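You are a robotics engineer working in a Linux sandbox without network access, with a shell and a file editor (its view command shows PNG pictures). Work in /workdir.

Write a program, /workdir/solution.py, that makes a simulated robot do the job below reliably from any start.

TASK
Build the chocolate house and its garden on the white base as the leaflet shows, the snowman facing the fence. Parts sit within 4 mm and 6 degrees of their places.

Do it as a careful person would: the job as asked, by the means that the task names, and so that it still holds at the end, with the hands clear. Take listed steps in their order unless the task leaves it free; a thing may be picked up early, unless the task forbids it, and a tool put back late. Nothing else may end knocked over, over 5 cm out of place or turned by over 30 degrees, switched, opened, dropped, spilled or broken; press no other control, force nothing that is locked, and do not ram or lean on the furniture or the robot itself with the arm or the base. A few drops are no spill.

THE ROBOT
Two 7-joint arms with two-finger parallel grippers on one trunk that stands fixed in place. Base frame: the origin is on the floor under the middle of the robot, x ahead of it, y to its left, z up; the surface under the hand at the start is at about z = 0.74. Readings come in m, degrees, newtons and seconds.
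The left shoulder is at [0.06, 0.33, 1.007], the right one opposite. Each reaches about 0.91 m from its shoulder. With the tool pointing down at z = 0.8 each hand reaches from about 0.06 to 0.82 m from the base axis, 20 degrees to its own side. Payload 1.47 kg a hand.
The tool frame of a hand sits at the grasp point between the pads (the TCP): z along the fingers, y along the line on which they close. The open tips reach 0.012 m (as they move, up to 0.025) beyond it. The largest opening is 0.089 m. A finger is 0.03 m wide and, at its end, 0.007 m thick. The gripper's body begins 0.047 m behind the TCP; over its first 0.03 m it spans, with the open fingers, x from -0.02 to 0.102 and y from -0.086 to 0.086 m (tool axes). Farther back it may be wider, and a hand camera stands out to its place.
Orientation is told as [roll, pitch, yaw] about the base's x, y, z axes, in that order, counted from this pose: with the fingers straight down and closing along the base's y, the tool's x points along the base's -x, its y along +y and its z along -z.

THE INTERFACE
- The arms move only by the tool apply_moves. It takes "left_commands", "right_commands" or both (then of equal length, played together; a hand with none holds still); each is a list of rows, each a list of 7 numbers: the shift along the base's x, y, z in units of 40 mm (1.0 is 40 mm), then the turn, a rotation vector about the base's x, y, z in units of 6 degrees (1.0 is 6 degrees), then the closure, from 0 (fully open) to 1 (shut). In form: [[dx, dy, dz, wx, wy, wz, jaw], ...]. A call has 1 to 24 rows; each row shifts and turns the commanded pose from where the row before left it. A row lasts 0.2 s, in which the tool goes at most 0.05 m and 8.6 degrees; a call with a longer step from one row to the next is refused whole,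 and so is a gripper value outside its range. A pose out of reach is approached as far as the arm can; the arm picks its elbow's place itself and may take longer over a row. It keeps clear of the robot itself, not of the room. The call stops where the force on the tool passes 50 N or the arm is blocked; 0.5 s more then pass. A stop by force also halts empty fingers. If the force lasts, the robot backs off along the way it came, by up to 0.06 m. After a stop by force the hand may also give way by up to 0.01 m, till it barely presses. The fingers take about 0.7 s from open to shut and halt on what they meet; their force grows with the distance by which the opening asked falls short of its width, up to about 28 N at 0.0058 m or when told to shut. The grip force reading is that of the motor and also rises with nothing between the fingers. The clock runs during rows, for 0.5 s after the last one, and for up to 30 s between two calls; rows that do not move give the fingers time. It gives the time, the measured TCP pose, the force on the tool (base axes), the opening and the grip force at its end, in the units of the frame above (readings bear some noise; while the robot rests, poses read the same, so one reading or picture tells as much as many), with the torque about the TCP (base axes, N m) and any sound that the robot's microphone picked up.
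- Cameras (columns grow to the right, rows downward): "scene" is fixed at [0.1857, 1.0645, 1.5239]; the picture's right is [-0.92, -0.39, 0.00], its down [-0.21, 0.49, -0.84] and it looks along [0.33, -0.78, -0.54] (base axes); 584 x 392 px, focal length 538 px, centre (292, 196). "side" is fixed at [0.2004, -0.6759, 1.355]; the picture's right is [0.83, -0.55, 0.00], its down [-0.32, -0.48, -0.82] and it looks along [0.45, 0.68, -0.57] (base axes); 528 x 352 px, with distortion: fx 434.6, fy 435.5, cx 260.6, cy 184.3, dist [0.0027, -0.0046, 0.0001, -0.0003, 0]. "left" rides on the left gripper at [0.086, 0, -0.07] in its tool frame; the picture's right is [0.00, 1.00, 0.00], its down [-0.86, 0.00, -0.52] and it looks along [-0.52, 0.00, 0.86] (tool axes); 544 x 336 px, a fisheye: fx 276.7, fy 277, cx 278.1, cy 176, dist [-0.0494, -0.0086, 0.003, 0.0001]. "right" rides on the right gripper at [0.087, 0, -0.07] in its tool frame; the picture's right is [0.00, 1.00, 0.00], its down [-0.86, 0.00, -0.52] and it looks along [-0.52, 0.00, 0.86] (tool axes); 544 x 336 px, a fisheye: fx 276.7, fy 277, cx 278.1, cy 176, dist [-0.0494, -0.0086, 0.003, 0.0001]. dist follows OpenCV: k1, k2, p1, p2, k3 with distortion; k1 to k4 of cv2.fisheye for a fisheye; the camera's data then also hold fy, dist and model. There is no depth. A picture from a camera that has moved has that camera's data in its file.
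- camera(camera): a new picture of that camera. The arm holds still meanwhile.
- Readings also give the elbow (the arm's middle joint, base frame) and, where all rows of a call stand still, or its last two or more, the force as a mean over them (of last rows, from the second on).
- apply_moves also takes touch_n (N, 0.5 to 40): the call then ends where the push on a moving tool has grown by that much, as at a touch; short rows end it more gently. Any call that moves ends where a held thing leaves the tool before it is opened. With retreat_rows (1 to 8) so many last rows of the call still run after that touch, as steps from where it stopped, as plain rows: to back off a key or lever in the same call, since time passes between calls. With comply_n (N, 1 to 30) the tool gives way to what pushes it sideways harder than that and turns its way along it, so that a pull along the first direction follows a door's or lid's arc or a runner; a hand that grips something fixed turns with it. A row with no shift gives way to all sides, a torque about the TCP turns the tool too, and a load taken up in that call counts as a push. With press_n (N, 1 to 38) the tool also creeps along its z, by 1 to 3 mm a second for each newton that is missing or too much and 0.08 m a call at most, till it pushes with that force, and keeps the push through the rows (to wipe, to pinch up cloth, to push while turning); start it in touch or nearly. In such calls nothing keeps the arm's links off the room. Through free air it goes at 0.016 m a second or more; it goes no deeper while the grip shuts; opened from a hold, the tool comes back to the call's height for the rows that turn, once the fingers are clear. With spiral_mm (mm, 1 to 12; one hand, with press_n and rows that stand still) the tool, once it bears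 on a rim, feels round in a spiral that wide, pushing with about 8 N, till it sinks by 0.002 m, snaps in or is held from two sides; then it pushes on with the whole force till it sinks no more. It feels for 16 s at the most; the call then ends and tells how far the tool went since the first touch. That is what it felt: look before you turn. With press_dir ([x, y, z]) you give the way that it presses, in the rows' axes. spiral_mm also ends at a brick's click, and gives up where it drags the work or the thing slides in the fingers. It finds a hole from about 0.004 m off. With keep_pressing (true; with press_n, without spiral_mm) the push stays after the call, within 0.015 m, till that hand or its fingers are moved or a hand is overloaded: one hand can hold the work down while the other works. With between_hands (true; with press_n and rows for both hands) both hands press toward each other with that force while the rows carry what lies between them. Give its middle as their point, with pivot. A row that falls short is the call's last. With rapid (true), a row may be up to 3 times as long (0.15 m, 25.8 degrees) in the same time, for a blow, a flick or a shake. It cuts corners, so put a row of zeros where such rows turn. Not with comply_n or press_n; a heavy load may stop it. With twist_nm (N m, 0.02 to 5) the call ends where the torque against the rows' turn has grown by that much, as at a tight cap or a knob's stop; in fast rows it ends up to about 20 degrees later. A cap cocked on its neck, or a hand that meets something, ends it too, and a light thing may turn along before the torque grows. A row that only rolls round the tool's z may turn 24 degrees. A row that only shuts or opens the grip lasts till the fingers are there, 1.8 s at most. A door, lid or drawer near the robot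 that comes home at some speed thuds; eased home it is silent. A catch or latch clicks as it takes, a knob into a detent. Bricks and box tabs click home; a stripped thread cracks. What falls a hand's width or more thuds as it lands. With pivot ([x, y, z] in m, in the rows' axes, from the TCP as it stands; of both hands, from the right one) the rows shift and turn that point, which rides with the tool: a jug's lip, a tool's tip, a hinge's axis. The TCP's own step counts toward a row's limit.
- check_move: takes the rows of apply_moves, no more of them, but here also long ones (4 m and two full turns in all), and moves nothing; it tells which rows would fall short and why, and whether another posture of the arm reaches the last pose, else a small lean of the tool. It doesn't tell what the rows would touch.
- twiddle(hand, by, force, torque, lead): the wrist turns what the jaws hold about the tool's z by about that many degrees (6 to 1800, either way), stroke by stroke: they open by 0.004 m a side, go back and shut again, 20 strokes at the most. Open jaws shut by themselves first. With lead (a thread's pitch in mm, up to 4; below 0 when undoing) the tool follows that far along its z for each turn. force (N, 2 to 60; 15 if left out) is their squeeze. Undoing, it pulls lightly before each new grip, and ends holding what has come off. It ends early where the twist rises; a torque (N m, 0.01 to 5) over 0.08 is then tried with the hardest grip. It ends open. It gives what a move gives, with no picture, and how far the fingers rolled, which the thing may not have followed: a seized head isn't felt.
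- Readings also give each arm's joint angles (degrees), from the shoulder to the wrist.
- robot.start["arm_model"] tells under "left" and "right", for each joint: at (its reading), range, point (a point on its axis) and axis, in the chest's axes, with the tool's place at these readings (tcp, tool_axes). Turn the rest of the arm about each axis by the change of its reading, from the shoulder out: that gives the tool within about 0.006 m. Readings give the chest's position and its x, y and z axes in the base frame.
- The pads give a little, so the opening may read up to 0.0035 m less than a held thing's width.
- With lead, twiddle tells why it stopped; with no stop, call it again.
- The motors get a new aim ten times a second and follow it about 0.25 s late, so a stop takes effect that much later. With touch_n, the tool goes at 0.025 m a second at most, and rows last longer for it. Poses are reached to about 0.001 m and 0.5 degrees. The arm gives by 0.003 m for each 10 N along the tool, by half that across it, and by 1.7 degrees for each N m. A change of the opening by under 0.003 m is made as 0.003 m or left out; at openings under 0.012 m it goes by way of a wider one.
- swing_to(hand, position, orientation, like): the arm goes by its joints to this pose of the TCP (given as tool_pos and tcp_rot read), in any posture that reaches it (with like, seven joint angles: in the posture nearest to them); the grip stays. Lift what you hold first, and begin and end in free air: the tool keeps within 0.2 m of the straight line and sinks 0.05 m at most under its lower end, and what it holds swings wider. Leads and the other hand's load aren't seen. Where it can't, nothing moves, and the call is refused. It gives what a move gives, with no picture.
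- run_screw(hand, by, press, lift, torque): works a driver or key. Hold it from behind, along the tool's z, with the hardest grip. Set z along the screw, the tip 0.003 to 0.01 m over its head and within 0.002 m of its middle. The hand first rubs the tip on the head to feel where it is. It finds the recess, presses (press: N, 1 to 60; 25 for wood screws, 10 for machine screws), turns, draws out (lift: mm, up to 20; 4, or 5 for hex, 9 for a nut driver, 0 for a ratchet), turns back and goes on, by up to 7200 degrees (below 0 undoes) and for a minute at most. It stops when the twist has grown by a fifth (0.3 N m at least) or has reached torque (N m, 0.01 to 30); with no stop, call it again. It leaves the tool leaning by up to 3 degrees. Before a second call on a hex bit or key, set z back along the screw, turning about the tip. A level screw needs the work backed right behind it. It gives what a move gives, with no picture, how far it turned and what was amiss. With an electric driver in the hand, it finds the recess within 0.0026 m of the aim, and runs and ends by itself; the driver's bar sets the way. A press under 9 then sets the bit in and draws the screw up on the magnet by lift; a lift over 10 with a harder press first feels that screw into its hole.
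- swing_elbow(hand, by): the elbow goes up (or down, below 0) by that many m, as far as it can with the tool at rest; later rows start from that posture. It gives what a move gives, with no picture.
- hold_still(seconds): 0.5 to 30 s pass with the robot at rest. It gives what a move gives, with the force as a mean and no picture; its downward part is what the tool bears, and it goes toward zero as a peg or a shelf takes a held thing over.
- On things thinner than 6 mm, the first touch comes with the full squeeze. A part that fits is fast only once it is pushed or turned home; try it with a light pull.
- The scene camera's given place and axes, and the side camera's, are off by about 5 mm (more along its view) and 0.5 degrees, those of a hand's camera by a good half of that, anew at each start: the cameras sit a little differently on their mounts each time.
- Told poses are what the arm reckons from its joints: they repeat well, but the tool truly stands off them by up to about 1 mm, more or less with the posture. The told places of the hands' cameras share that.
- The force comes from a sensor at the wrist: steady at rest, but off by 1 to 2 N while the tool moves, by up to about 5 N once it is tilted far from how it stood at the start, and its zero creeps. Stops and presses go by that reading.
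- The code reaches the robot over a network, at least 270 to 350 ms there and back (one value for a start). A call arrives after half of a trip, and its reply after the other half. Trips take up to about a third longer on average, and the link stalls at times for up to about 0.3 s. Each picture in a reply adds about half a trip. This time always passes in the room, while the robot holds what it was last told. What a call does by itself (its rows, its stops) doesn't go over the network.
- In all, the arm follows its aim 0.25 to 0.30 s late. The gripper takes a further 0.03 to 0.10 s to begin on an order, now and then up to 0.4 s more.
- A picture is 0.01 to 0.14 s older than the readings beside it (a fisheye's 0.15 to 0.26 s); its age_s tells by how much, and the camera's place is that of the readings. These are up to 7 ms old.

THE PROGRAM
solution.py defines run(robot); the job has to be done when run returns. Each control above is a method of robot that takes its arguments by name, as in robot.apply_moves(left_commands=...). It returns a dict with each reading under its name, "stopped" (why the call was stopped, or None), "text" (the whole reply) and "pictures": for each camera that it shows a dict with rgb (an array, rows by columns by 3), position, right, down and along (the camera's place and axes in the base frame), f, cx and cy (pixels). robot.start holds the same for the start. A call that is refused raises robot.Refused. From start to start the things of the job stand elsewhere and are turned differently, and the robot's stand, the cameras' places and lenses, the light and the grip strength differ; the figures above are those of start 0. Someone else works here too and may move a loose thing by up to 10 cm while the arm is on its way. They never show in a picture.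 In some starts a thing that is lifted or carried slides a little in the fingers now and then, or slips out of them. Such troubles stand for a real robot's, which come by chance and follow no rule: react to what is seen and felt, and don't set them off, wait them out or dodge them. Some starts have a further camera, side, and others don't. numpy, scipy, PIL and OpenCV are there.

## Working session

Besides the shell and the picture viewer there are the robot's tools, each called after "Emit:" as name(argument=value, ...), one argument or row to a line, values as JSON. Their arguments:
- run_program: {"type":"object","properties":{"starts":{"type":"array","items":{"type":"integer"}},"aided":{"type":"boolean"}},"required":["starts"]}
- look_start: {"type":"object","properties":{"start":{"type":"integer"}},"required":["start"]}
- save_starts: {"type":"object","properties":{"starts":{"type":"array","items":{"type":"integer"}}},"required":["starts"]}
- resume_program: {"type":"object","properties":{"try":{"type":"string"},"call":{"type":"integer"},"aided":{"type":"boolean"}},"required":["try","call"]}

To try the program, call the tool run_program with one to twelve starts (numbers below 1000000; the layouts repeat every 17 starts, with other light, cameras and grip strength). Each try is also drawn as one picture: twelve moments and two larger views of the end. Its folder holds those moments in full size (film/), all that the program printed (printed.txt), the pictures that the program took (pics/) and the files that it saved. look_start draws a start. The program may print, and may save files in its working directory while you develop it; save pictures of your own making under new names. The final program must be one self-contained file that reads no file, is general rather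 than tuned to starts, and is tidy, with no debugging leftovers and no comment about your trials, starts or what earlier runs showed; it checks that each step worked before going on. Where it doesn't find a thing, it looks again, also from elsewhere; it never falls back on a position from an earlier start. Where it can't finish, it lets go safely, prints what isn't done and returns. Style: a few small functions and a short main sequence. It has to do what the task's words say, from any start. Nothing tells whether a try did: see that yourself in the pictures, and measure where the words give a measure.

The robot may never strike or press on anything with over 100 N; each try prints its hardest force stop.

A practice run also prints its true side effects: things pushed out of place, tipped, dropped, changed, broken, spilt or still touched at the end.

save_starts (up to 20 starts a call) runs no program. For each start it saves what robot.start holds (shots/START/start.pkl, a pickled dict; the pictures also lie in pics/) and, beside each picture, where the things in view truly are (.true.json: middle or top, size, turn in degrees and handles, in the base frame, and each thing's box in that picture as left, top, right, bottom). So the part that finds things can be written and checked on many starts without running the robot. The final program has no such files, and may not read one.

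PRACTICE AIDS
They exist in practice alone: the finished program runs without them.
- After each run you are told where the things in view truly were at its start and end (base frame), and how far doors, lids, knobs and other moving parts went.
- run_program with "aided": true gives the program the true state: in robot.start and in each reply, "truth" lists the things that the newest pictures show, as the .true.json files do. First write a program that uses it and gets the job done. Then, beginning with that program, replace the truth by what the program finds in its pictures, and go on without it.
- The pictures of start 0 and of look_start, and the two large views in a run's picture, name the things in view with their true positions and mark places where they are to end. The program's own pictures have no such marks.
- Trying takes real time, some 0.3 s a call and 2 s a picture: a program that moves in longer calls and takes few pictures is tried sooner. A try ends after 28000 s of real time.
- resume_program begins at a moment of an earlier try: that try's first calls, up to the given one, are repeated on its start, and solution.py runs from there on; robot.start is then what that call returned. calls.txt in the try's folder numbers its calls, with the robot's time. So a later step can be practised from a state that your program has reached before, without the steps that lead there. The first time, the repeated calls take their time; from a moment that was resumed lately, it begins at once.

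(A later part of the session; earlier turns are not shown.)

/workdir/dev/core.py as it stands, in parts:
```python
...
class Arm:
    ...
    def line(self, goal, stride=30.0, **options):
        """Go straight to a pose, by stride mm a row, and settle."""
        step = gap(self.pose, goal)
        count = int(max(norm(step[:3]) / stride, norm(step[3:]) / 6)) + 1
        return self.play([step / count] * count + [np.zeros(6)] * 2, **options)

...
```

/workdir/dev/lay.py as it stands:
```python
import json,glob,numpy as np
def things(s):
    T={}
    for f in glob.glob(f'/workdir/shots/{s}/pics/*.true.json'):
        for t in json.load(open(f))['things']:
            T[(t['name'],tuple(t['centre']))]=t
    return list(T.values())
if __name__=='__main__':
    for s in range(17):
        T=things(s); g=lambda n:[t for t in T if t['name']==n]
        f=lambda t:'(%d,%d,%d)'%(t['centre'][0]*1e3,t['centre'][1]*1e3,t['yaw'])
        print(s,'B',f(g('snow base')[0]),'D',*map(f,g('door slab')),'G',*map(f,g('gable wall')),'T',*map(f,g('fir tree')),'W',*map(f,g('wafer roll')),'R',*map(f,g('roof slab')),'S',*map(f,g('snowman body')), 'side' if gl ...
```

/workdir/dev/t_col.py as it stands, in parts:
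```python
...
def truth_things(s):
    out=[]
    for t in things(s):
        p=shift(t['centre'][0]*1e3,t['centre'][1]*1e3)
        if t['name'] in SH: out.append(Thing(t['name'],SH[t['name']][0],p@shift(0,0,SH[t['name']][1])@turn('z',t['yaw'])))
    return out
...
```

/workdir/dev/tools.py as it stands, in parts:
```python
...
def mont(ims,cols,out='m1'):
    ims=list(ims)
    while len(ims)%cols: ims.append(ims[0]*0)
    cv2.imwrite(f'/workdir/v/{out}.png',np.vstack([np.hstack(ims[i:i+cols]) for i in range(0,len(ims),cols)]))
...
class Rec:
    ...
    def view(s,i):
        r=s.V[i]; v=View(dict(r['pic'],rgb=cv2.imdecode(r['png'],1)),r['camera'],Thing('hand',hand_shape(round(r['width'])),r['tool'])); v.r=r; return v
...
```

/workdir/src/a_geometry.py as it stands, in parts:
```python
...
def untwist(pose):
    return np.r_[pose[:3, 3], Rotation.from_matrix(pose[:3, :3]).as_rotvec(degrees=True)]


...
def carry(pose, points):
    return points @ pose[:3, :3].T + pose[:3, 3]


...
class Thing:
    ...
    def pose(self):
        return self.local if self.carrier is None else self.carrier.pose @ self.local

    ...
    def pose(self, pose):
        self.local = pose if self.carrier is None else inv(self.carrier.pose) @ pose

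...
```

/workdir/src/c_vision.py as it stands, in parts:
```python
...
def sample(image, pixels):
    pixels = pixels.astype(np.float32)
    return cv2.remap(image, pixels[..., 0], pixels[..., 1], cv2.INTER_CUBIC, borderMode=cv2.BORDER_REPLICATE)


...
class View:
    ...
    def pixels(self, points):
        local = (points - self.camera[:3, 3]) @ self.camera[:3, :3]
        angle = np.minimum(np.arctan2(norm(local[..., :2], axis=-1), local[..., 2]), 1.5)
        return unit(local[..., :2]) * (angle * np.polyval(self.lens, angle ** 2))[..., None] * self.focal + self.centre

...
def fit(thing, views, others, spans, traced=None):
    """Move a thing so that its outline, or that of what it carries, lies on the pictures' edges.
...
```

View /workdir/start0/pics/000_scene.png

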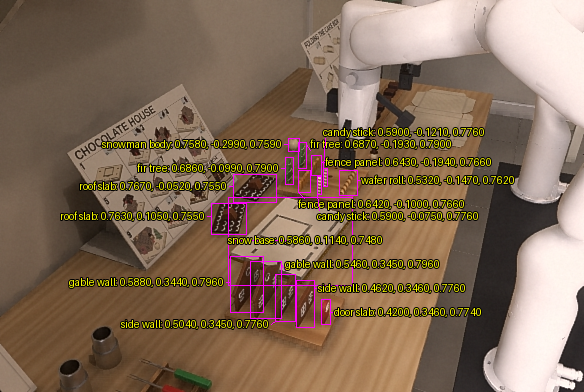

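```bash
cd /workdir; ls -la v | head -80; ls runs/009_start0 runs/009_start0/pics | head -70; cat runs/009_start0/log.txt | cut -c1-200 | tail -60
```

```text
total 27332
drwxr-xr-x  2 agent agent    4096 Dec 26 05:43 .
drwxr-xr-x 10 agent agent    4096 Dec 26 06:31 ..
-rw-r--r--  1 agent agent 1642504 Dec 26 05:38 leaf0.png
-rw-r--r--  1 agent agent 1675490 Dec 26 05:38 leaf1.png
-rw-r--r--  1 agent agent 1681246 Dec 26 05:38 leaf2.png
-rw-r--r--  1 agent agent 1651757 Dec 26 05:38 leaf3.png
-rw-r--r--  1 agent agent 1592037 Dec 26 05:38 leaf4.png
-rw-r--r--  1 agent agent 2543260 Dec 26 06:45 m1.png
-rw-r--r--  1 agent agent 1085103 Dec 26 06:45 m2.png
-rw-r--r--  1 agent agent 4414410 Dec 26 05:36 m_a.png
-rw-r--r--  1 agent agent 4428352 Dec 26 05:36 m_b.png
-rw-r--r--  1 agent agent 1566945 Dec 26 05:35 s0_left.png
-rw-r--r--  1 agent agent 1708562 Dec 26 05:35 s0_right.png
-rw-r--r--  1 agent agent 2090904 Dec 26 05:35 s0_scene.png
-rw-r--r--  1 agent agent 1868689 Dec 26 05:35 s0_side.png
runs/009_start0:
calls.txt
film
film.png
log.txt
pics
printed.txt
rec.pkl
solution.py

runs/009_start0/pics:
000_left.json
000_left.png
000_right.json
000_right.png
000_scene.json
000_scene.png
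000_side.json
000_side.png
006_left.json
006_left.png
011_left.json
011_left.png
016_left.json
016_left.png
021_left.json
021_left.png
026_left.json
026_left.png
031_left.json
031_left.png
035_left.json
035_left.png
040_left.json
040_left.png
044_left.json
044_left.png
049_left.json
049_left.png
052_left.json
052_left.png
055_left.json
055_left.png
057_left.json
057_left.png
060_left.json
060_left.png
068_left.json
068_left.png
073_left.json
073_left.png
076_left.json
076_left.png
081_left.json
081_left.png
085_left.json
085_left.png
087_left.json
087_left.png
090_left.json
090_left.png
092_left.json
092_left.png
099_left.json
099_left.png
104_left.json
104_left.png
108_left.json
108_left.png
113_left.json
107 inhand lift w 6.8 0.87 [-1.   -0.15  0.3   0.07  0.74 -0.11] (array([ 1.,  1., 50.]), 0)
113    fit#24 gable 1 v [17] share 0.81 [ 0.79 -0.05  0.17  0.07  1.95 -0.26]
113 inhand over w 6.8 0.81 [ 0.79 -0.05  0.17  0.07  1.95 -0.26] (array([ 1.,  1., 50.]), 1)
113    fit#25 base 1 v [17] share 0.95 [ 0.06 -0.16  0.    0.    0.   -0.14]
118    fit#26 base 1 v [18] share 0.97 [-0.03  0.07 -0.33  0.    0.    0.01]
118 hover [-0.63 -0.13  0.04  0.4   0.13  0.22] cam-read [-0.19  0.41  0.5   0.13 -0.01 -0.01] base [ 0.08  0.03 -0.33  0.    0.    0.01]
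120    fit#27 base 1 v [19] share 0.95 [ 0.2  -0.2  -0.14  0.    0.   -0.  ]
120 hover [-0.55  0.19 -0.26 -0.32  0.3  -0.26] cam-read [-0.52  0.53  0.25  0.11  0.11  0.01] base [-0.22 -0.18 -0.14  0.    0.   -0.  ]
122    fit#28 base 1 v [20] share 0.98 [0.11 0.06 0.09 0.   0.   0.02]
122 hover [ 0.5  -0.37  0.4  -0.08 -0.12  0.24] cam-read [-0.57  0.17  0.31  0.18  0.06  0.03] base [ 0.05 -0.11  0.09  0.    0.    0.02]
122    fit#29 gable 1 v [20] share 0.81 [-1.37 -0.32  1.38 -0.06  1.18 -0.15]
122 inhand hover w 6.8 0.81 [-1.37 -0.32  1.38 -0.06  1.18 -0.15] (array([ 1.,  1., 50.]), 1)
126 down [-0.05  0.45 -0.21  0.2   0.1   0.2 ] [1.1 1.1 2.1]
126    fit#30 base 1 v [21] share 0.97 [-0.16 -0.03  0.    0.    0.   -0.05]
126    fit#31 gable 1 v [21] share 0.75 [ 1.43 -0.35 -4.25 -0.21 -1.85 -0.25]
126 inhand in w 6.8 0.75 [ 1.43 -0.35 -4.25 -0.21 -1.85 -0.25] (array([ 1.,  1., 50.]), 0)
136    fit#32 door 3 v [22] share 0.82 [ 0.    0.19  0.    0.    0.   -0.05]
136    fit#33 wall 1 v [22] share 0.71 [-0.    0.08  0.    0.    0.   -0.03]
142 grasp wall [-0.39 -0.21  0.46  0.   -0.   -0.03] hand [-0.34  0.68 -0.67 -0.02 -0.14  0.01] 6.8
147    fit#34 wall 1 v [24] share 0.91 [ 0.35 -0.34 -0.35  0.2  -0.55  0.21]
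147 inhand lift w 6.8 0.91 [ 0.35 -0.34 -0.35  0.2  -0.55  0.21] (array([ 1.,  1., 30.]), 0)
155    fit#35 wall 1 v [25] share 0.94 [-1.6  -0.11 -1.63  0.05 -0.24 -0.35]
155 inhand over w 6.8 0.94 [-1.6  -0.11 -1.63  0.05 -0.24 -0.35] (array([ 1., -1., 31.]), 0)
155    fit#36 base 1 v [25] share 0.93 [-0.02 -0.15  0.    0.    0.    0.1 ]
159    fit#37 base 1 v [26] share 0.92 [ 0.09  0.25  0.32  0.    0.   -0.01]
159 hover [-1.63 -0.61  0.4   0.02 -0.01 -0.21] cam-read [-0.83  0.07  0.18  0.04  0.19  0.03] base [ 0.24 -0.11  0.32  0.    0.   -0.01]
161    fit#38 base 1 v [27] share 0.96 [-0.15 -0.1   0.11  0.    0.    0.02]
161 hover [ 0.32  0.39 -0.73  0.02 -0.03 -0.21] cam-read [-0.91  0.05  0.56  0.04  0.17  0.04] base [-0.09  0.16  0.11  0.    0.    0.02]
163    fit#39 base 1 v [28] share 0.96 [ 0.13  0.04 -0.17  0.    0.    0.01]
163 hover [ 0.32  0.39  0.14  0.03 -0.03  0.28] cam-read [-0.99  0.    0.26  0.04  0.17  0.05] base [ 0.03 -0.13 -0.17  0.    0.    0.01]
163    fit#40 wall 1 v [28] share 0.47 [-2.42 -0.22 -1.98 -0.04 -0.59 -0.2 ]
163 inhand hover w 6.8 0.47 [-2.42 -0.22 -1.98 -0.04 -0.59 -0.2 ] (array([ 1., -0., 31.]), 0)
166    call 99 apply_moves {'touch_n': 10} stopped in row 7 (left hand): the force on the tool changed by as much as was asked; the commanded pose now lies on the row's line, as far along as the tool 
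166 down [ 1.17 -0.09  7.68  0.   -0.3   0.34] [-0.2 -0.3 -0.3]
184    call 100 apply_moves {'press_n': 12, 'spiral_mm': 3, 'press_dir': [0, 0, -1]} the left tool went since the first touch: [-0.0012, 0.0004, -0.0002]
184 spiral [ 0.57 -0.56 -0.81 -0.6  -0.4   0.24] [ 2.5 -2.9  6.8]
184    fit#41 base 1 v [29] share 0.79 [0.75 1.6  0.   0.   0.   0.71]
184    fit#42 wall 1 v [29] share 0.41 [-0.96  0.27 -0.65  0.41 -0.43 -0.03]
184 inhand in w 6.8 0.41 [-0.96  0.27 -0.65  0.41 -0.43 -0.03] (array([ 1., -1., 30.]), 1)
196    fit#43 door 2 v [30] share 0.74 [ 0.05 -0.34  0.    0.    0.   -0.46]
196    fit#44 wall 1 v [30] share 0.75 [0.04 0.05 0.   0.   0.   0.36]
203 grasp wall [ 0.69  0.06  0.06 -0.3  -0.1   0.04] hand [-0.33 -0.17 -0.32 -0.14 -0.31 -0.1 ] 6.8
208    fit#45 wall 1 v [32] share 0.92 [-1.31 -0.29 -0.84  0.02 -0.71 -0.1 ]
208 inhand lift w 6.8 0.92 [-1.31 -0.29 -0.84  0.02 -0.71 -0.1 ] (array([ 0.,  1., 30.]), 0)
216    fit#46 wall 1 v [33] share 0.90 [-0.36 -0.28 -0.17 -0.15 -0.9  -0.29]
216 inhand over w 6.8 0.90 [-0.36 -0.28 -0.17 -0.15 -0.9  -0.29] (array([ 1.,  0., 30.]), 0)
216    fit#47 base 1 v [33] share 0.84 [ 0.04 -0.12  0.    0.    0.   -0.02]
220    fit#48 base 1 v [34] share 0.71 [-0.16  1.46  0.54  0.    0.    0.05]
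220 hover [-2.59 -0.87  0.1  -0.42  0.14 -0.06] cam-read [-0.7   0.08  0.42  0.09  0.14  0.04] base [1.47 0.03 0.54 0.   0.   0.05]
222    fit#49 base 1 v [35] share 0.75 [-0.02  0.06  0.03  0.    0.    0.01]
222 hover [ 0.2   0.15  0.15  0.24 -0.07 -0.05] cam-read [-0.76 -0.06  0.49  0.05  0.12  0.06] base [0.07 0.02 0.03 0.   0.   0.01]
222    fit#50 wall 1 v [35] share 0.41 [-0.15 -0.06 -0.28  0.06 -0.12 -0.13]
222 inhand hover w 6.8 0.41 [-0.15 -0.06 -0.28  0.06 -0.12 -0.13] (array([ 1., -1., 30.]), 0)
225    call 124 apply_moves {'touch_n': 10} stopped in row 8 (left hand): the force on the tool changed by as much as was asked; the commanded pose now lies on the row's line, as far along as the tool
225 down [ 2.43 -0.24  8.07  0.1  -0.8  -0.11] [-0.9  0.   1. ]
233    call 125 apply_moves {'press_n': 12, 'spiral_mm': 3, 'press_dir': [0, 0, -1]} the left tool went since the first touch: [-0.0028, -0.0037, -0.009] | stopped in row 2 (left hand): it sank and be
233 spiral [-1.15 -2.97 -1.03  1.1   0.5  -0.02] [ 0.  -0.1  1. ]
233    fit#51 base 1 v [36] share 0.82 [ 2.23 -2.    0.    0.    0.   -0.26]
233    fit#52 wall 1 v [36] share 0.43 [ 1.53 -0.3   1.13  0.01  0.36  0.1 ]
233 inhand in w 6.8 0.43 [ 1.53 -0.3   1.13  0.01  0.36  0.1 ] (array([ 1., -0., 31.]), 1)
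```

View /workdir/v/leaf0.png

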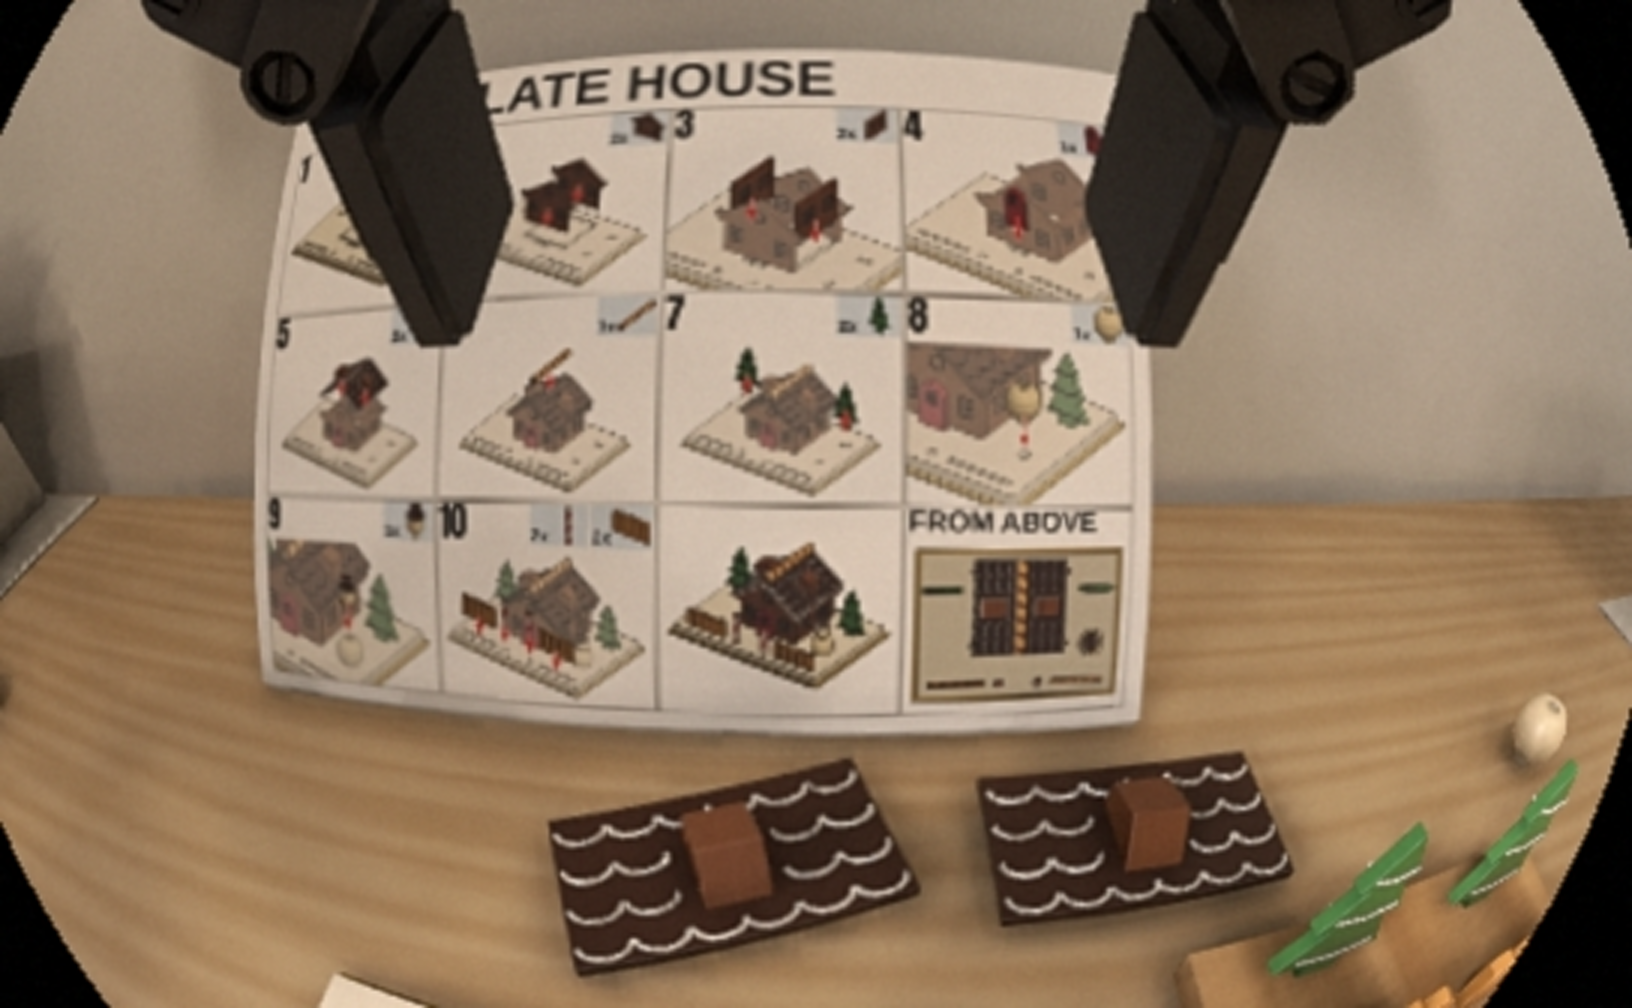

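View /workdir/v/s0_left.png

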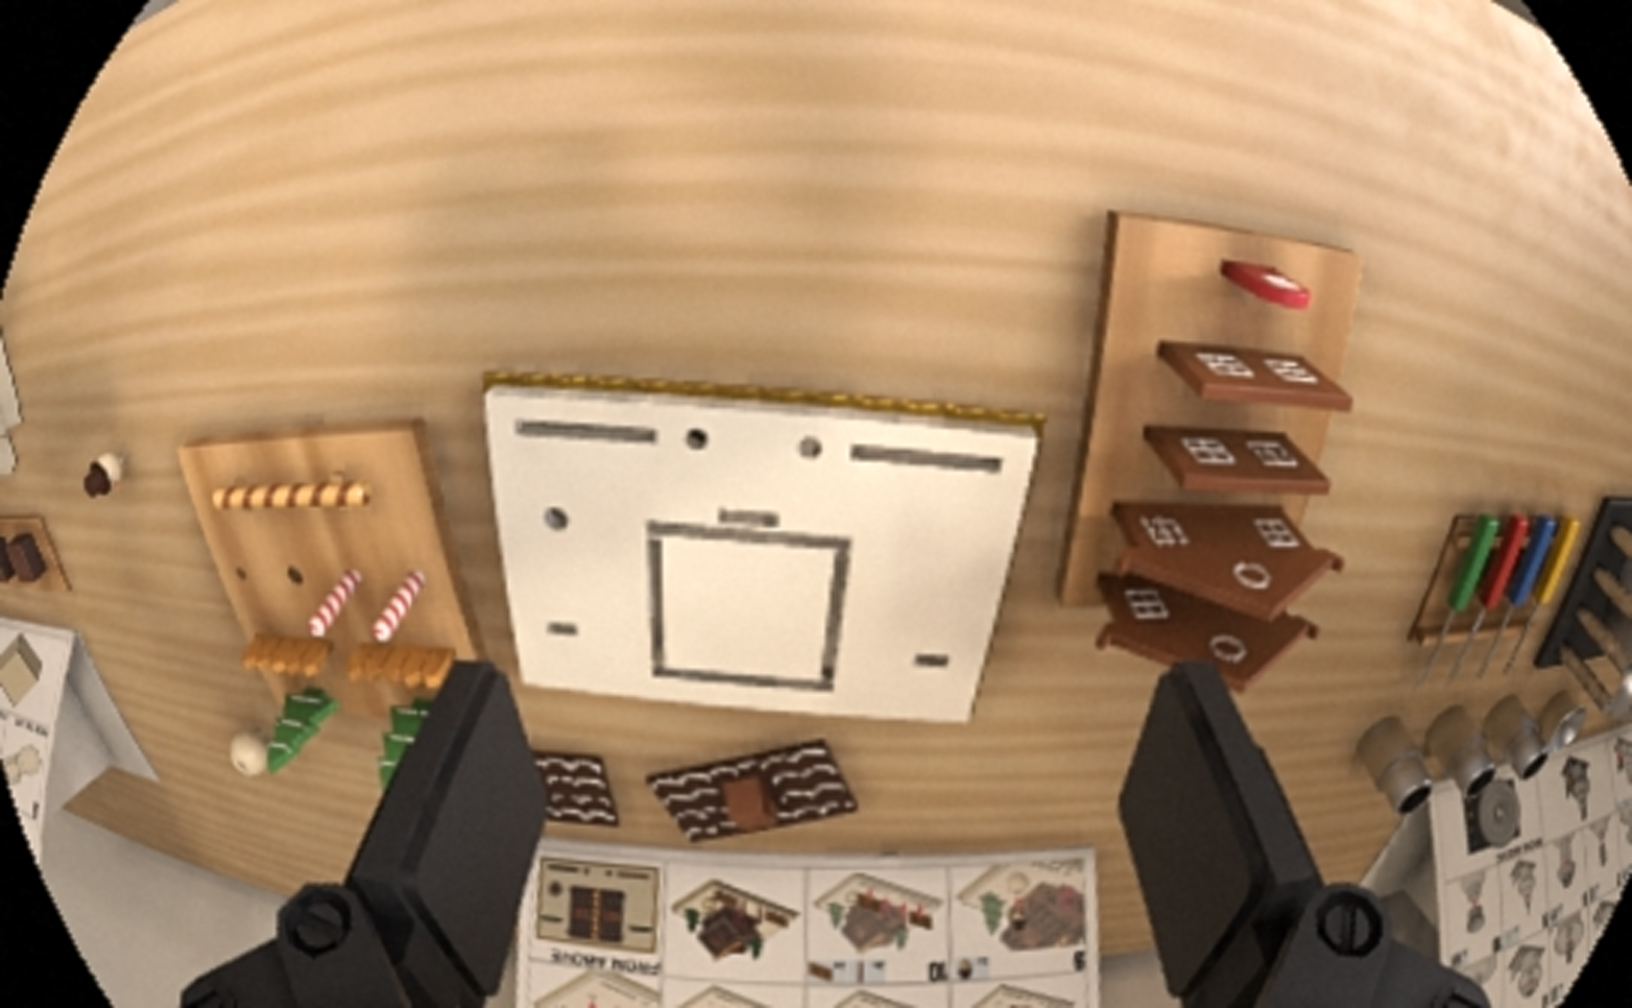

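```bash
cd /workdir; for r in 006 007 008; do echo == $r; cut -c1-170 runs/${r}_start0/printed.txt | head -50; done; ls runs/004_start0 | head -60 | tr '\n' ' '
```

```text
== 006
left go [0.4 0.2 1. ] err [ 0.2  0.5 -0.8] [ 0.1 -0.   0. ] F [0.0, -0.1, -0.1] T [0.01, 0.0, 0.0] w 0.0889 0.0 t 1.8 
right go [ 0.6866 -0.193   0.9   ] err [ 0.1 -0.5  1.2] [-0.1  0.  -0.1] F [-0.1, 0.0, 0.0] T [0.01, -0.01, 0.01] w 0.0216 0.1 t 6.1 
right go [ 0.6866 -0.193   0.862 ] err [-0.2 -0.2  0.3] [-0.1  0.1 -0. ] F [0.0, 0.0, -0.5] T [0.01, 0.0, -0.01] w 0.0216 0.1 t 7.4 
right hold [ 0.6866 -0.193   0.862 ] err [ 0.3 -0.8  1.2] [-0.1  0.  -0.1] F [0.2, 0.0, -0.1] T [0.01, 0.03, 0.0] w 0.0216 0.0 t 8.7 
right go [ 0.6866 -0.193   0.822 ] err [ 0.2 -0.2  0.5] [-0.1  0.  -0.1] F [0.1, 0.2, 0.0] T [-0.03, 0.02, 0.0] w 0.0216 0.1 t 11.8 
right hold [ 0.6866 -0.193   0.822 ] err [ 0.2 -0.1  1. ] [-0.1  0.  -0.1] F [0.1, 0.0, 0.1] T [0.0, 0.02, 0.01] w 0.0216 0.1 t 13.1 
right grip [ 0.6866 -0.193   0.822 ] err [ 0.4 -0.1  0.9] [-0.1  0.  -0.1] F [-0.1, 0.0, 1.7] T [-0.01, 0.05, 0.0] w 0.0068 27.6 t 15.8 
right hold [ 0.6866 -0.193   0.822 ] err [ 0.4 -0.1  0.9] [-0.1 -0.1 -0.1] F [0.4, 0.2, 2.5] T [-0.01, -0.01, 0.01] w 0.0068 28.1 t 17.1 
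right go [ 0.6866 -0.193   0.842 ] err [ 0.3 -0.8  0.7] [-0.1  0.  -0.1] F [-0.3, -0.1, -0.2] T [0.01, -0.03, -0.02] w 0.0068 28.3 t 19.2 
right go [ 0.6866 -0.193   0.9   ] err [ 0.1 -0.8 -0.5] [-0.1  0.1 -0.1] F [0.3, 0.0, -0.7] T [-0.01, 0.03, 0.0] w 0.0068 27.9 t 20.5 
right hold [ 0.6866 -0.193   0.9   ] err [-0.1 -0.6 -0.1] [-0.1  0.  -0.1] F [0.1, 0.2, -0.4] T [-0.03, 0.0, -0.01] w 0.0068 28.0 t 21.9 
right go [ 0.5  -0.15  0.93] err [-0.5 -0.5 -0.4] [ 0.1  0.  -0.2] F [0.1, 0.0, -0.4] T [0.01, 0.02, -0.01] w 0.0068 28.4 t 24.3 
right go [ 0.4  -0.08  0.93] err [ 0.6 -0.9  0.3] [-0.2 -0.1 -0.1] F [0.1, -0.4, -0.4] T [0.08, 0.01, -0.01] w 0.0068 27.7 t 27.0 
left go [ 0.3583 -0.0383  0.9755] err [-0.8 -0.3  0. ] [ 0.1  0.2 -0.1] F [-0.6, -0.2, -0.2] T [0.0, -0.07, 0.06] w 0.0889 0.1 t 29.7 
left hold [ 0.3583 -0.0383  0.9755] err [-0.5  0.1  0.2] [ 0.1  0.2 -0.1] F [-0.6, -0.3, -0.2] T [0.01, -0.07, 0.07] w 0.0889 0.1 t 31.0 
right hold [ 0.4  -0.08  0.93] err [ 0.4 -0.2  0. ] [-0.2 -0.1  0.1] F [0.2, -0.4, -0.5] T [0.08, 0.02, 0.0] w 0.0068 27.9 t 32.4 
right go [ 0.4  -0.08  0.93] err [ 0.8 -0.8  0.3] [-0.1  0.1  0.1] F [0.4, -0.1, -0.2] T [0.01, 0.04, 0.0] w 0.0068 28.2 t 35.0 
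right hold [ 0.4  -0.08  0.93] err [ 0.7 -0.3  0.4] [-0.2  0.1  0.3] F [0.1, -0.1, -0.3] T [0.02, 0.01, 0.0] w 0.0068 27.8 t 36.3 
right go [ 0.5  -0.15  0.93] err [ 0.9 -0.4  0.3] [ 0.2  0.2 -0.1] F [-0.1, 0.0, -0.4] T [0.01, -0.02, -0.01] w 0.0068 28.2 t 40.8 
right go [ 0.6866 -0.193   0.9   ] err [ 1.  -1.2 -0.4] [ 0.1 -0.1 -0. ] F [0.0, -0.4, -0.5] T [0.05, 0.01, 0.0] w 0.0068 28.1 t 42.8 
right go [ 0.6866 -0.193   0.838 ] err [ 0.7 -0.7 -0.7] [ 0.1 -0.1  0.1] F [-0.1, 0.0, 0.0] T [0.02, -0.03, 0.0] w 0.0068 27.8 t 44.3 
right go [ 0.6866 -0.193   0.819 ] err [ 0.8 -0.8  4.2] [ 0.1 -0.2 -0. ] F [0.1, 0.0, -0.1] T [-0.01, -0.01, 0.0] w 0.0068 28.2 t 47.2 stopped in row 10 (right hand): the
right hold [ 0.6866 -0.193   0.8232] err [ 0.8 -0.6  0. ] [ 0.1 -0.2  0.1] F [0.0, -0.1, -0.1] T [0.0, 0.01, 0.01] w 0.0068 27.9 t 48.5 
right grip [ 0.6866 -0.193   0.8232] err [ 0.8 -0.7 -0.1] [ 0.1 -0.2  0.1] F [0.0, 0.0, -0.2] T [0.02, 0.0, 0.01] w 0.0209 0.1 t 49.8 
right go [ 0.6866 -0.193   0.9   ] err [ 0.9 -0.5  0.4] [ 0.1 -0.2  0.1] F [0.3, 0.2, 0.1] T [-0.01, 0.03, -0.01] w 0.0209 0.0 t 51.3 
right go [ 0.643 -0.194  0.9  ] err [ 0.3 -0.9  0.1] [ 0.1 -0.3 -0. ] F [-0.1, -0.1, 0.0] T [0.02, -0.01, -0.01] w 0.0209 0.1 t 52.6 
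right go [ 0.643 -0.194  0.837] err [ 1.2 -1.   0.5] [ 0.1 -0.1 -0. ] F [0.1, 0.2, 0.2] T [-0.02, 0.0, 0.0] w 0.0209 0.0 t 53.9 
right hold [ 0.643 -0.194  0.837] err [ 1.  -0.8 -0. ] [ 0.1 -0.2  0.1] F [-0.1, 0.1, -0.1] T [0.0, -0.02, 0.0] w 0.0209 0.0 t 55.3 
right go [ 0.643 -0.194  0.797] err [ 1.1 -1.4  6.6] [ 0.1 -0.2 -0. ] F [0.0, -0.1, 0.7] T [0.01, -0.02, 0.0] w 0.0209 0.0 t 58.4 stopped in row 5 (right hand): the force
right hold [ 0.643  -0.194   0.8036] err [ 0.9 -0.7  0.2] [ 0.1 -0.2 -0. ] F [0.0, 0.0, 0.2] T [0.02, -0.01, 0.0] w 0.0209 0.1 t 59.7 
right grip [ 0.643  -0.194   0.8036] err [ 0.9 -0.7  0.1] [ 0.1 -0.2  0.1] F [-0.1, -0.1, -0.1] T [0.03, 0.0, 0.0] w 0.0068 27.8 t 61.8 
right hold [ 0.643  -0.194   0.8036] err [ 1.  -0.6  0.1] [ 0.1 -0.2  0.1] F [-0.1, 0.1, -0.1] T [0.0, -0.01, 0.01] w 0.0068 28.3 t 63.1 
right go [ 0.643 -0.194  0.817] err [ 0.9 -1.2 -0.1] [ 0.1 -0.2  0.1] F [-0.1, 0.1, -0.4] T [0.0, -0.02, -0.01] w 0.0068 27.6 t 64.8 
right go [ 0.643 -0.194  0.9  ] err [ 0.6 -0.7  0.4] [ 0.  -0.2  0.1] F [0.2, -0.1, -1.0] T [0.04, 0.04, 0.01] w 0.0068 27.9 t 66.3 
right hold [ 0.643 -0.194  0.9  ] err [ 0.7 -0.9 -0.1] [ 0.1 -0.2 -0. ] F [0.0, -0.2, -0.6] T [0.05, 0.01, 0.0] w 0.0068 27.7 t 67.7 
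right go [ 0.5  -0.15  0.93] err [ 0.6 -0.5 -0.2] [0.2 0.2 0. ] F [0.0, -0.1, -0.7] T [0.03, -0.01, 0.0] w 0.0068 28.3 t 70.0 
right go [ 0.4  -0.08  0.93] err [ 0.6 -1.1  0.4] [-0.2 -0.1 -0.1] F [-0.1, 0.0, -0.1] T [0.01, -0.02, 0.0] w 0.0068 28.3 t 72.8 
left go [ 0.3583 -0.0383  0.9855] err [-0.6  0.5 -0.3] [0.1 0.1 0. ] F [-0.4, -0.3, -0.4] T [-0.01, -0.07, 0.05] w 0.0889 0.0 t 73.9 
left hold [ 0.3583 -0.0383  0.9855] err [-0.6  0.4 -0.4] [ 0.1  0.2 -0.1] F [-0.3, -0.2, -0.4] T [-0.01, -0.06, 0.03] w 0.0889 0.0 t 75.2 
right hold [ 0.4  -0.08  0.93] err [ 0.9 -1.   0.4] [-0.2 -0.1  0.1] F [0.2, -0.1, -0.4] T [0.03, 0.02, 0.0] w 0.0068 27.8 t 76.6 
right go [ 0.4  -0.08  0.93] err [ 0.6 -0.6  0.8] [-0.2 -0.   0. ] F [0.1, -0.1, -0.5] T [0.03, 0.01, 0.0] w 0.0068 27.5 t 79.2 
right hold [ 0.4  -0.08  0.93] err [ 0.4 -0.4  0.8] [-0.2 -0.   0.1] F [-0.1, -0.1, -0.6] T [0.02, -0.02, -0.01] w 0.0068 27.9 t 80.6 
right go [ 0.5  -0.15  0.93] err [ 1.7 -1.   0.6] [ 0.2 -0.  -0. ] F [0.0, 0.0, -0.4] T [0.0, 0.01, -0.01] w 0.0068 28.1 t 85.0 
right go [ 0.643 -0.194  0.9  ] err [ 1.2 -1.5  0.5] [0.3 0.  0.1] F [-0.3, -0.2, -0.6] T [0.04, -0.04, 0.0] w 0.0068 28.0 t 87.5 
right go [ 0.643 -0.194  0.813] err [ 1.2 -1.3  0.5] [0.3 0.  0.1] F [0.0, 0.0, -0.7] T [0.01, 0.01, 0.0] w 0.0068 28.2 t 89.2 
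right go [ 0.643 -0.194  0.794] err [ 1.2 -1.2  9.8] [0.3 0.  0.1] F [-0.4, -0.1, 0.3] T [-0.01, -0.02, 0.01] w 0.0068 27.5 t 91.6 stopped in row 8 (right hand): the forc
right hold [ 0.643  -0.194   0.8038] err [ 1.2 -1.1 -0.1] [0.3 0.  0.1] F [-0.3, -0.1, 0.1] T [-0.02, -0.01, 0.01] w 0.0068 27.6 t 92.9 
right grip [ 0.643  -0.194   0.8038] err [ 1.5 -1.1 -0.3] [ 0.3 -0.1  0.1] F [-0.2, 0.0, 1.6] T [0.02, -0.1, 0.0] w 0.0209 0.1 t 95.0 
right go [ 0.643 -0.194  0.9  ] err [ 1.3 -0.6 -0.8] [0.3 0.  0.1] F [0.3, 0.0, -0.6] T [0.02, 0.05, 0.0] w 0.0209 0.0 t 96.5 
right go [ 0.59  -0.121  0.9  ] err [ 1.7 -1.9 -1.3] [ 0.2 -0.1 -0. ] F [0.3, -0.4, -0.3] T [0.07, 0.07, 0.02] w 0.0266 0.0 t 98.0 
== 007
left go [0.4 0.3 1. ] err [-0.8  0.2 -0.4] [0. 0. 0.] F [0.0, -0.2, -0.2] T [0.03, 0.0, -0.01] w 0.0889 0.0 t 1.7 
right go [ 0.532 -0.147  0.9  ] err [0.5 0.2 0.2] [ 0.1  0.1 -0.3] F [-0.1, 0.0, -0.1] T [0.0, -0.04, 0.0] w 0.0216 0.0 t 5.2 
right go [ 0.532  -0.147   0.8225] err [-0.1  0.1  0.6] [0.1 0.2 0. ] F [0.1, 0.2, -0.2] T [-0.01, 0.02, 0.0] w 0.0216 0.0 t 6.7 
right go [ 0.532  -0.147   0.7825] err [0.3 0.4 0.4] [ 0.1  0.1 -0.1] F [0.1, -0.2, -0.2] T [0.03, 0.01, 0.0] w 0.0216 0.1 t 9.2 
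ask wafer 15
right grip [ 0.532  -0.147   0.7825] err [0.  0.1 0.4] [ 0.1  0.1 -0.1] F [-0.1, -0.2, -0.3] T [0.04, -0.02, 0.0] w 0.0148 0.0 t 10.5 
right hold [ 0.532  -0.147   0.7825] err [0.  0.1 0.4] [ 0.1  0.1 -0.1] F [0.0, 0.0, -0.2] T [0.02, -0.01, 0.01] w 0.0148 0.1 t 11.9 
right grip [ 0.532  -0.147   0.7825] err [0.  0.1 0.4] [ 0.1  0.1 -0.1] F [-0.1, -0.2, -0.3] T [0.05, -0.03, 0.0] w 0.0216 0.1 t 13.2 
right go [ 0.532  -0.147   0.7825] err [0.  0.1 0.4] [ 0.1  0.1 -0.1] F [-0.1, -0.2, -0.3] T [0.04, -0.01, 0.01] w 0.0216 0.0 t 14.3 
ask wafer 14
right grip [ 0.532  -0.147   0.7825] err [0.1 0.1 0.5] [ 0.1  0.1 -0.1] F [0.4, -0.3, 0.0] T [0.04, -0.02, 0.01] w 0.0137 0.3 t 15.6 
right hold [ 0.532  -0.147   0.7825] err [0.1 0.1 0.4] [ 0.1  0.1 -0.1] F [0.3, -0.1, -0.2] T [0.03, -0.03, 0.02] w 0.0137 0.1 t 17.0 
right grip [ 0.532  -0.147   0.7825] err [0.1 0.1 0.4] [ 0.1  0.1 -0.1] F [0.0, -0.2, -0.2] T [0.04, -0.01, 0.01] w 0.0216 0.0 t 18.3 
right go [ 0.532  -0.147   0.7825] err [0.1 0.1 0.4] [ 0.1  0.1 -0.1] F [-0.1, -0.1, -0.2] T [0.03, -0.02, 0.01] w 0.0216 0.0 t 19.4 
ask wafer 13.5
right grip [ 0.532  -0.147   0.7825] err [0.2 0.1 0.5] [ 0.1 -0.  -0.1] F [0.2, -0.3, -0.1] T [0.05, -0.03, 0.0] w 0.014 0.2 t 20.7 
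right hold [ 0.532  -0.147   0.7825] err [0.2 0.1 0.4] [ 0.1 -0.  -0.1] F [0.2, -0.2, -0.1] T [0.02, -0.04, 0.01] w 0.014 0.6 t 22.1 
right grip [ 0.532  -0.147   0.7825] err [0.2 0.1 0.4] [ 0.1 -0.  -0.1] F [0.0, -0.2, -0.2] T [0.03, -0.01, 0.01] w 0.022 0.1 t 23.4 
right go [ 0.532  -0.147   0.7825] err [0.2 0.1 0.5] [ 0.1 -0.  -0.1] F [-0.1, -0.1, 0.0] T [0.02, -0.01, 0.01] w 0.022 0.0 t 24.5 
ask wafer 13
right grip [ 0.532  -0.147   0.7825] err [0.3 0.1 0.5] [ 0.1 -0.  -0.1] F [0.5, -0.1, 0.1] T [0.02, 0.0, 0.02] w 0.013 0.6 t 25.8 
right hold [ 0.532  -0.147   0.7825] err [0.3 0.1 0.5] [ 0.1 -0.  -0.1] F [0.5, -0.2, 0.1] T [0.03, -0.01, 0.01] w 0.013 0.2 t 27.2 
right grip [ 0.532  -0.147   0.7825] err [0.2 0.1 0.5] [ 0.1 -0.  -0.1] F [0.0, -0.2, -0.1] T [0.03, -0.01, 0.01] w 0.022 0.0 t 28.5 
right go [ 0.532  -0.147   0.7825] err [0.3 0.1 0.5] [ 0.1 -0.  -0.1] F [0.0, -0.2, -0.2] T [0.04, 0.0, 0.01] w 0.022 0.1 t 29.6 
ask wafer 12.5
right grip [ 0.532  -0.147   0.7825] err [0.4 0.1 0.5] [ 0.1  0.  -0. ] F [0.6, -0.4, -0.3] T [0.04, 0.02, 0.01] w 0.013 0.6 t 30.9 
right hold [ 0.532  -0.147   0.7825] err [0.3 0.1 0.5] [ 0.1  0.  -0. ] F [0.4, -0.3, -0.2] T [0.04, 0.0, 0.01] w 0.013 0.5 t 32.3 
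right grip [ 0.532  -0.147   0.7825] err [0.3 0.  0.5] [ 0.1 -0.  -0.1] F [0.0, -0.3, -0.3] T [0.05, -0.01, 0.01] w 0.022 0.2 t 33.6 
right go [ 0.532  -0.147   0.7825] err [0.4 0.  0.5] [ 0.1 -0.  -0.1] F [0.2, -0.3, -0.2] T [0.04, 0.03, 0.0] w 0.022 0.0 t 34.8 
ask wafer 12
right grip [ 0.532  -0.147   0.7825] err [0.4 0.  0.6] [ 0.1  0.  -0. ] F [0.4, -0.2, -0.1] T [0.02, -0.01, 0.0] w 0.0119 0.2 t 36.1 
right hold [ 0.532  -0.147   0.7825] err [0.4 0.  0.6] [ 0.1  0.  -0. ] F [0.3, -0.2, 0.0] T [0.04, -0.01, 0.01] w 0.0119 0.4 t 37.5 
right grip [ 0.532  -0.147   0.7825] err [0.4 0.  0.6] [ 0.1  0.  -0. ] F [0.0, -0.2, -0.3] T [0.04, 0.0, 0.0] w 0.022 0.0 t 38.8 
right go [ 0.532  -0.147   0.7825] err [0.4 0.  0.6] [ 0.1  0.  -0. ] F [0.1, -0.3, -0.3] T [0.04, 0.01, 0.0] w 0.022 0.1 t 39.9 
ask wafer 11.5
right grip [ 0.532  -0.147   0.7825] err [0.4 0.  0.6] [ 0.1  0.  -0. ] F [0.1, -0.3, -0.3] T [0.05, 0.0, -0.01] w 0.0115 1.0 t 41.2 
right hold [ 0.532  -0.147   0.7825] err [0.4 0.  0.6] [ 0.1  0.  -0. ] F [0.1, -0.3, -0.5] T [0.05, 0.0, -0.01] w 0.0115 1.0 t 42.5 
right grip [ 0.532  -0.147   0.7825] err [0.4 0.  0.6] [ 0.1  0.  -0. ] F [0.1, -0.3, -0.3] T [0.05, 0.0, -0.01] w 0.0216 0.0 t 43.8 
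right go [ 0.532  -0.147   0.7825] err [0.4 0.  0.6] [ 0.1  0.  -0. ] F [0.1, -0.2, -0.3] T [0.04, 0.0, -0.01] w 0.0216 0.1 t 45.0 
right go [ 0.532 -0.147  0.9  ] err [0.4 0.2 0.2] [ 0.2 -0.1 -0. ] F [0.1, 0.0, -0.2] T [0.02, 0.02, -0.01] w 0.0216 0.1 t 46.5 
right go [ 0.5115 -0.3298  0.9   ] err [-0.2  0.2  0.2] [ 0.3 -0.2  0.2] F [0.0, 0.2, 0.0] T [-0.02, 0.0, 0.0] w 0.0256 0.1 t 48.4 
right go [ 0.5115 -0.3298  0.838 ] err [0.3 0.  1. ] [ 0.2 -0.2  0.3] F [0.2, 0.1, -0.1] T [0.0, 0.03, 0.0] w 0.0256 0.0 t 49.9 
right go [ 0.5115 -0.3298  0.798 ] err [ 0.5 -0.1  0.6] [ 0.2 -0.2  0.1] F [0.3, 0.1, -0.1] T [0.0, 0.03, -0.01] w 0.0256 0.0 t 52.4 
ask head 16
right grip [ 0.5115 -0.3298  0.798 ] err [ 0.1 -0.2  0.2] [ 0.2 -0.1  0.1] F [-0.1, -0.1, -0.1] T [0.03, -0.01, -0.01] w 0.0158 0.7 t 53.7 
right hold [ 0.5115 -0.3298  0.798 ] err [ 0.1 -0.2  0.2] [ 0.2 -0.1  0.1] F [0.1, -0.1, -0.3] T [0.02, 0.02, -0.01] w 0.0158 0.6 t 55.0 
right grip [ 0.5115 -0.3298  0.798 ] err [ 0.1 -0.2  0.3] [ 0.2 -0.1  0.1] F [0.0, 0.0, -0.2] T [0.01, 0.0, -0.01] w 0.0256 0.1 t 56.4 
right go [ 0.5115 -0.3298  0.798 ] err [ 0.1 -0.2  0.3] [ 0.2 -0.1  0.1] F [0.0, -0.2, -0.2] T [0.03, 0.0, -0.01] w 0.0256 0.0 t 57.5 
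ask head 15
right grip [ 0.5115 -0.3298  0.798 ] err [ 0.1 -0.2  0.3] [ 0.2 -0.1  0.1] F [-0.1, 0.1, -0.1] T [0.0, -0.01, -0.02] w 0.0155 1.7 t 58.8 
== 008
ask wafer 11 0.0115 1.9 0.0115 1.6 [] []
ask wafer 10.5 0.0115 2.0 0.0115 2.4 [] []
ask wafer 10 0.0108 1.3 0.0104 0.7 ['stopped in row 1 (right hand): the held thing left the tool; the commanded pose is now the measured one'] []
ask wafer 9.5 0.0104 3.0 0.0104 3.3 [] []
ask wafer 9 0.0101 4.0 0.0101 3.7 [] []
ask wafer 8.5 0.0097 6.6 0.0097 6.7 [] []
ask wafer 8 0.0086 10.9 0.0083 9.9 [] []
ask wafer 7 0.0083 10.9 0.0083 10.0 [] []
ask wafer 6 0.0068 17.8 0.0061 15.9 [] []
ask head 13 0.0151 8.2 0.0151 8.1 [] []
ask head 12 0.0151 10.7 0.0151 10.1 [] []
ask head 11 0.0151 13.5 0.0151 13.4 [] []
ask head 10 0.0148 18.4 0.0148 18.1 [] []
ask head 9 0.0137 15.5 0.0137 15.9 [] []
ask head 8 0.0137 19.6 0.0137 19.0 [] []
off 0 -2.4 pre along 1.3 across -1.2 post 1.1 -0.6 z 821.1 [0.1, 0.1, -5.1] [-0.5, -0.4, 0.0] [0.0, -0.02, -0.03]
off 0 -2.0 pre along 1.2 across -1.4 post 0.9 -0.5 z 820.9 [0.2, 0.1, -5.1] [-0.9, -0.3, 0.1] [0.03, -0.02, -0.01]
off 0 -1.6 pre along 1.2 across -0.8 post 0.8 -0.6 z 821.0 [0.1, 0.1, -5.1] [-0.7, -0.3, 0.0] [-0.01, 0.0, -0.01]
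off 0 -1.2 pre along 1.4 across 0.2 post 0.9 0.1 z 821.0 [0.2, 0.1, -5.1] [-1.1, 0.1, -0.2] [0.03, -0.02, 0.01]
off 0 -0.8 pre along 1.3 across 0.1 post 0.7 -0.0 z 820.7 [0.2, 0.2, -5.1] [-1.4, 0.0, 0.0] [0.06, -0.04, 0.0]
off 0 -0.4 pre along 1.3 across 0.2 post 1.1 0.0 z 820.7 [0.2, 0.1, -5.1] [-0.3, -0.2, -0.3] [0.03, -0.04, -0.01]
off 0 -0.0 pre along 1.8 across 0.5 post 1.3 0.6 z 811.6 [0.3, 0.1, -5.1] [-1.9, 1.0, 2.4] [0.09, 0.02, -0.02]
off 0 0.4 pre along 1.1 across 1.2 post 1.0 0.8 z 819.8 [0.2, 0.1, -5.1] [-0.3, -0.1, -0.5] [0.09, -0.03, -0.02]
off 0 0.8 pre along 1.8 across 1.9 post 2.0 1.9 z 821.6 [0.2, 0.1, -5.1] [-0.1, -0.1, 0.9] [0.04, 0.01, -0.01]
off 0 1.2 pre along 1.1 across 2.1 post 1.9 2.4 z 821.5 [0.2, 0.0, -5.1] [-0.2, -0.4, 1.0] [0.07, -0.02, -0.01]
off 0 1.6 pre along 1.6 across 2.1 post 2.1 2.3 z 821.4 [0.2, 0.0, -5.1] [-0.3, -0.2, 0.9] [0.05, -0.03, 0.0]
off 0 2.0 pre along 1.3 across 2.7 post 1.7 3.0 z 821.4 [0.2, 0.0, -5.1] [-0.1, -0.1, 0.9] [0.02, -0.03, 0.0]
off 0 2.4 pre along 1.6 across 2.9 post 2.3 3.6 z 821.5 [0.2, 0.0, -5.1] [-0.2, -0.1, 0.5] [0.03, -0.05, 0.0]
off -2.4 0 pre along -0.9 across 1.1 post 0.4 0.6 z 811.6 [0.3, 0.0, -5.1] [1.7, 0.7, 3.2] [0.1, -0.02, -0.04]
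off -2.0 0 pre along -3.8 across 0.4 post -2.5 -0.1 z 811.6 [-0.4, 0.0, -5.5] [0.8, 0.4, 1.0] [0.06, -0.09, 0.04]
off -1.6 0 pre along -3.3 across 0.1 post -2.7 -0.2 z 811.6 [-0.4, 0.1, -5.5] [-1.7, 0.1, 3.6] [0.09, -0.02, 0.01]
off -1.2 0 pre along -2.7 across -0.2 post -2.1 -0.1 z 820.2 [-0.4, 0.1, -5.5] [-0.3, 0.0, -0.4] [0.07, -0.06, 0.01]
off -0.8 0 pre along -2.5 across 0.2 post -2.1 0.0 z 820.3 [-0.4, 0.1, -5.5] [-0.2, -0.2, -0.6] [0.07, -0.03, 0.01]
off -0.4 0 pre along -2.4 across -0.1 post -1.9 -0.2 z 820.4 [-0.5, 0.1, -5.5] [-0.4, -0.3, 0.1] [0.07, -0.02, 0.0]
off -0.0 0 pre along -1.0 across 0.0 post -0.1 0.1 z 821.4 [-0.5, -0.2, -5.5] [-0.1, -0.3, 0.3] [0.05, -0.06, 0.0]
off 0.4 0 pre along -0.4 across -0.2 post 0.6 0.4 z 821.5 [-0.4, -0.2, -5.5] [-0.3, 0.0, 1.4] [0.05, -0.05, 0.01]
off 0.8 0 pre along -0.3 across -0.5 post 0.3 0.3 z 821.1 [-0.5, -0.5, -5.5] [-0.3, -0.4, 1.1] [0.08, -0.02, 0.01]
off 1.2 0 pre along -0.4 across -0.4 post 0.2 -0.2 z 821.1 [-0.3, -0.3, -5.5] [-0.1, -0.3, 1.0] [0.06, -0.06, 0.0]
off 1.6 0 pre along -0.0 across -0.3 post 1.0 0.1 z 821.1 [-0.2, -0.3, -5.4] [0.0, -0.2, 1.3] [0.12, -0.14, 0.01]
off 2.0 0 pre along 0.5 across 0.1 post 1.4 0.1 z 821.0 [-0.3, -0.4, -5.5] [0.1, -0.5, 1.3] [0.05, -0.16, 0.0]
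off 2.4 0 pre along 0.8 across -0.2 post 1.5 -0.1 z 821.0 [-0.3, -0.6, -5.5] [-0.2, -0.4, 1.0] [0.06, -0.12, 0.0]
calls.txt film film.png g0.pkl gA0.pkl gA100.pkl gA50.pkl gA75.pkl gA90.pkl gB100.pkl gL0.pkl gL100.pkl gL50.pkl gL75.pkl gL90.pkl pics printed.txt solution.py 
```

```bash
cd /workdir; grep -A2 "ask body" runs/007_start0/printed.txt | grep -v "^--" | cut -c1-160 | awk '/ask/{printf "%s: ",$0} /hold/{print $(NF-3),$(NF-2)}'; ls runs/003_start0 | tr '\n' ' '; cat > /tmp/r.py <<'E'
import sys; sys.path.insert(0,'/workdir/dev')
from t_col import *
R=Rec('009'); T=truth_things(0); ims=[]
for t in [t for t in T if t.name=='roof slab']:
    vs=[R.view(i) for i in range(7)]
    vs.sort(key=lambda v:norm(v.camera[:3,3]-t.pose[:3,3]))
    print(fit(t,vs[:3],[],(4,4,0,0,0,3)),untwist(t.pose))
    for v in vs[:3]:
        g=np.dstack([*np.meshgrid(np.arange(-40,40,.2),np.arange(-66,66,.2)),np.full((660,400),10.9)])
        im=sample(v.rgb,v.pixels(carry(t.pose,g)))[:,:,::-1].clip(0,255).astype(np.uint8).copy()
        for x in range(-40,41,10): cv2.line(im,((x+40)*5,0),((x+40)*5,12),(0,255,0),1)
        for y in range(-60,61,10): cv2.line(im,(0,(y+66)*5),(12,(y+66)*5),(0,255,0),1)
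        ims.append(im)
mont(ims,3)
E
python3 /tmp/r.py
```

```text
ask body 37: 0.0367 0.0
ask body 36: 0.0356 0.1
ask body 35: 0.0349 0.1
ask body 34: 0.0346 0.9
ask body 33: 0.0338 1.8
ask body 32: 0.0335 3.5
b0.pkl b1.pkl b10.pkl b11.pkl b2.pkl b3.pkl b4.pkl b5.pkl b6.pkl b7.pkl b8.pkl b9.pkl calls.txt f0.pkl f1.pkl film film.png h0.pkl h1.pkl h2.pkl h3.pkl k0.pkl k1.pkl k2.pkl k3.pkl k4.pkl k5.pkl pics printed.txt s0.pkl s1.pkl solution.py t0.pkl t1.pkl t2.pkl t3.pkl t4.pkl t5.pkl t6.pkl 0.5175097276264592 [771.16 -50.91 740.     0.     0.   176.83]
0.568 [ 764.46  103.25  740.     -0.     -0.   -161.38]
```

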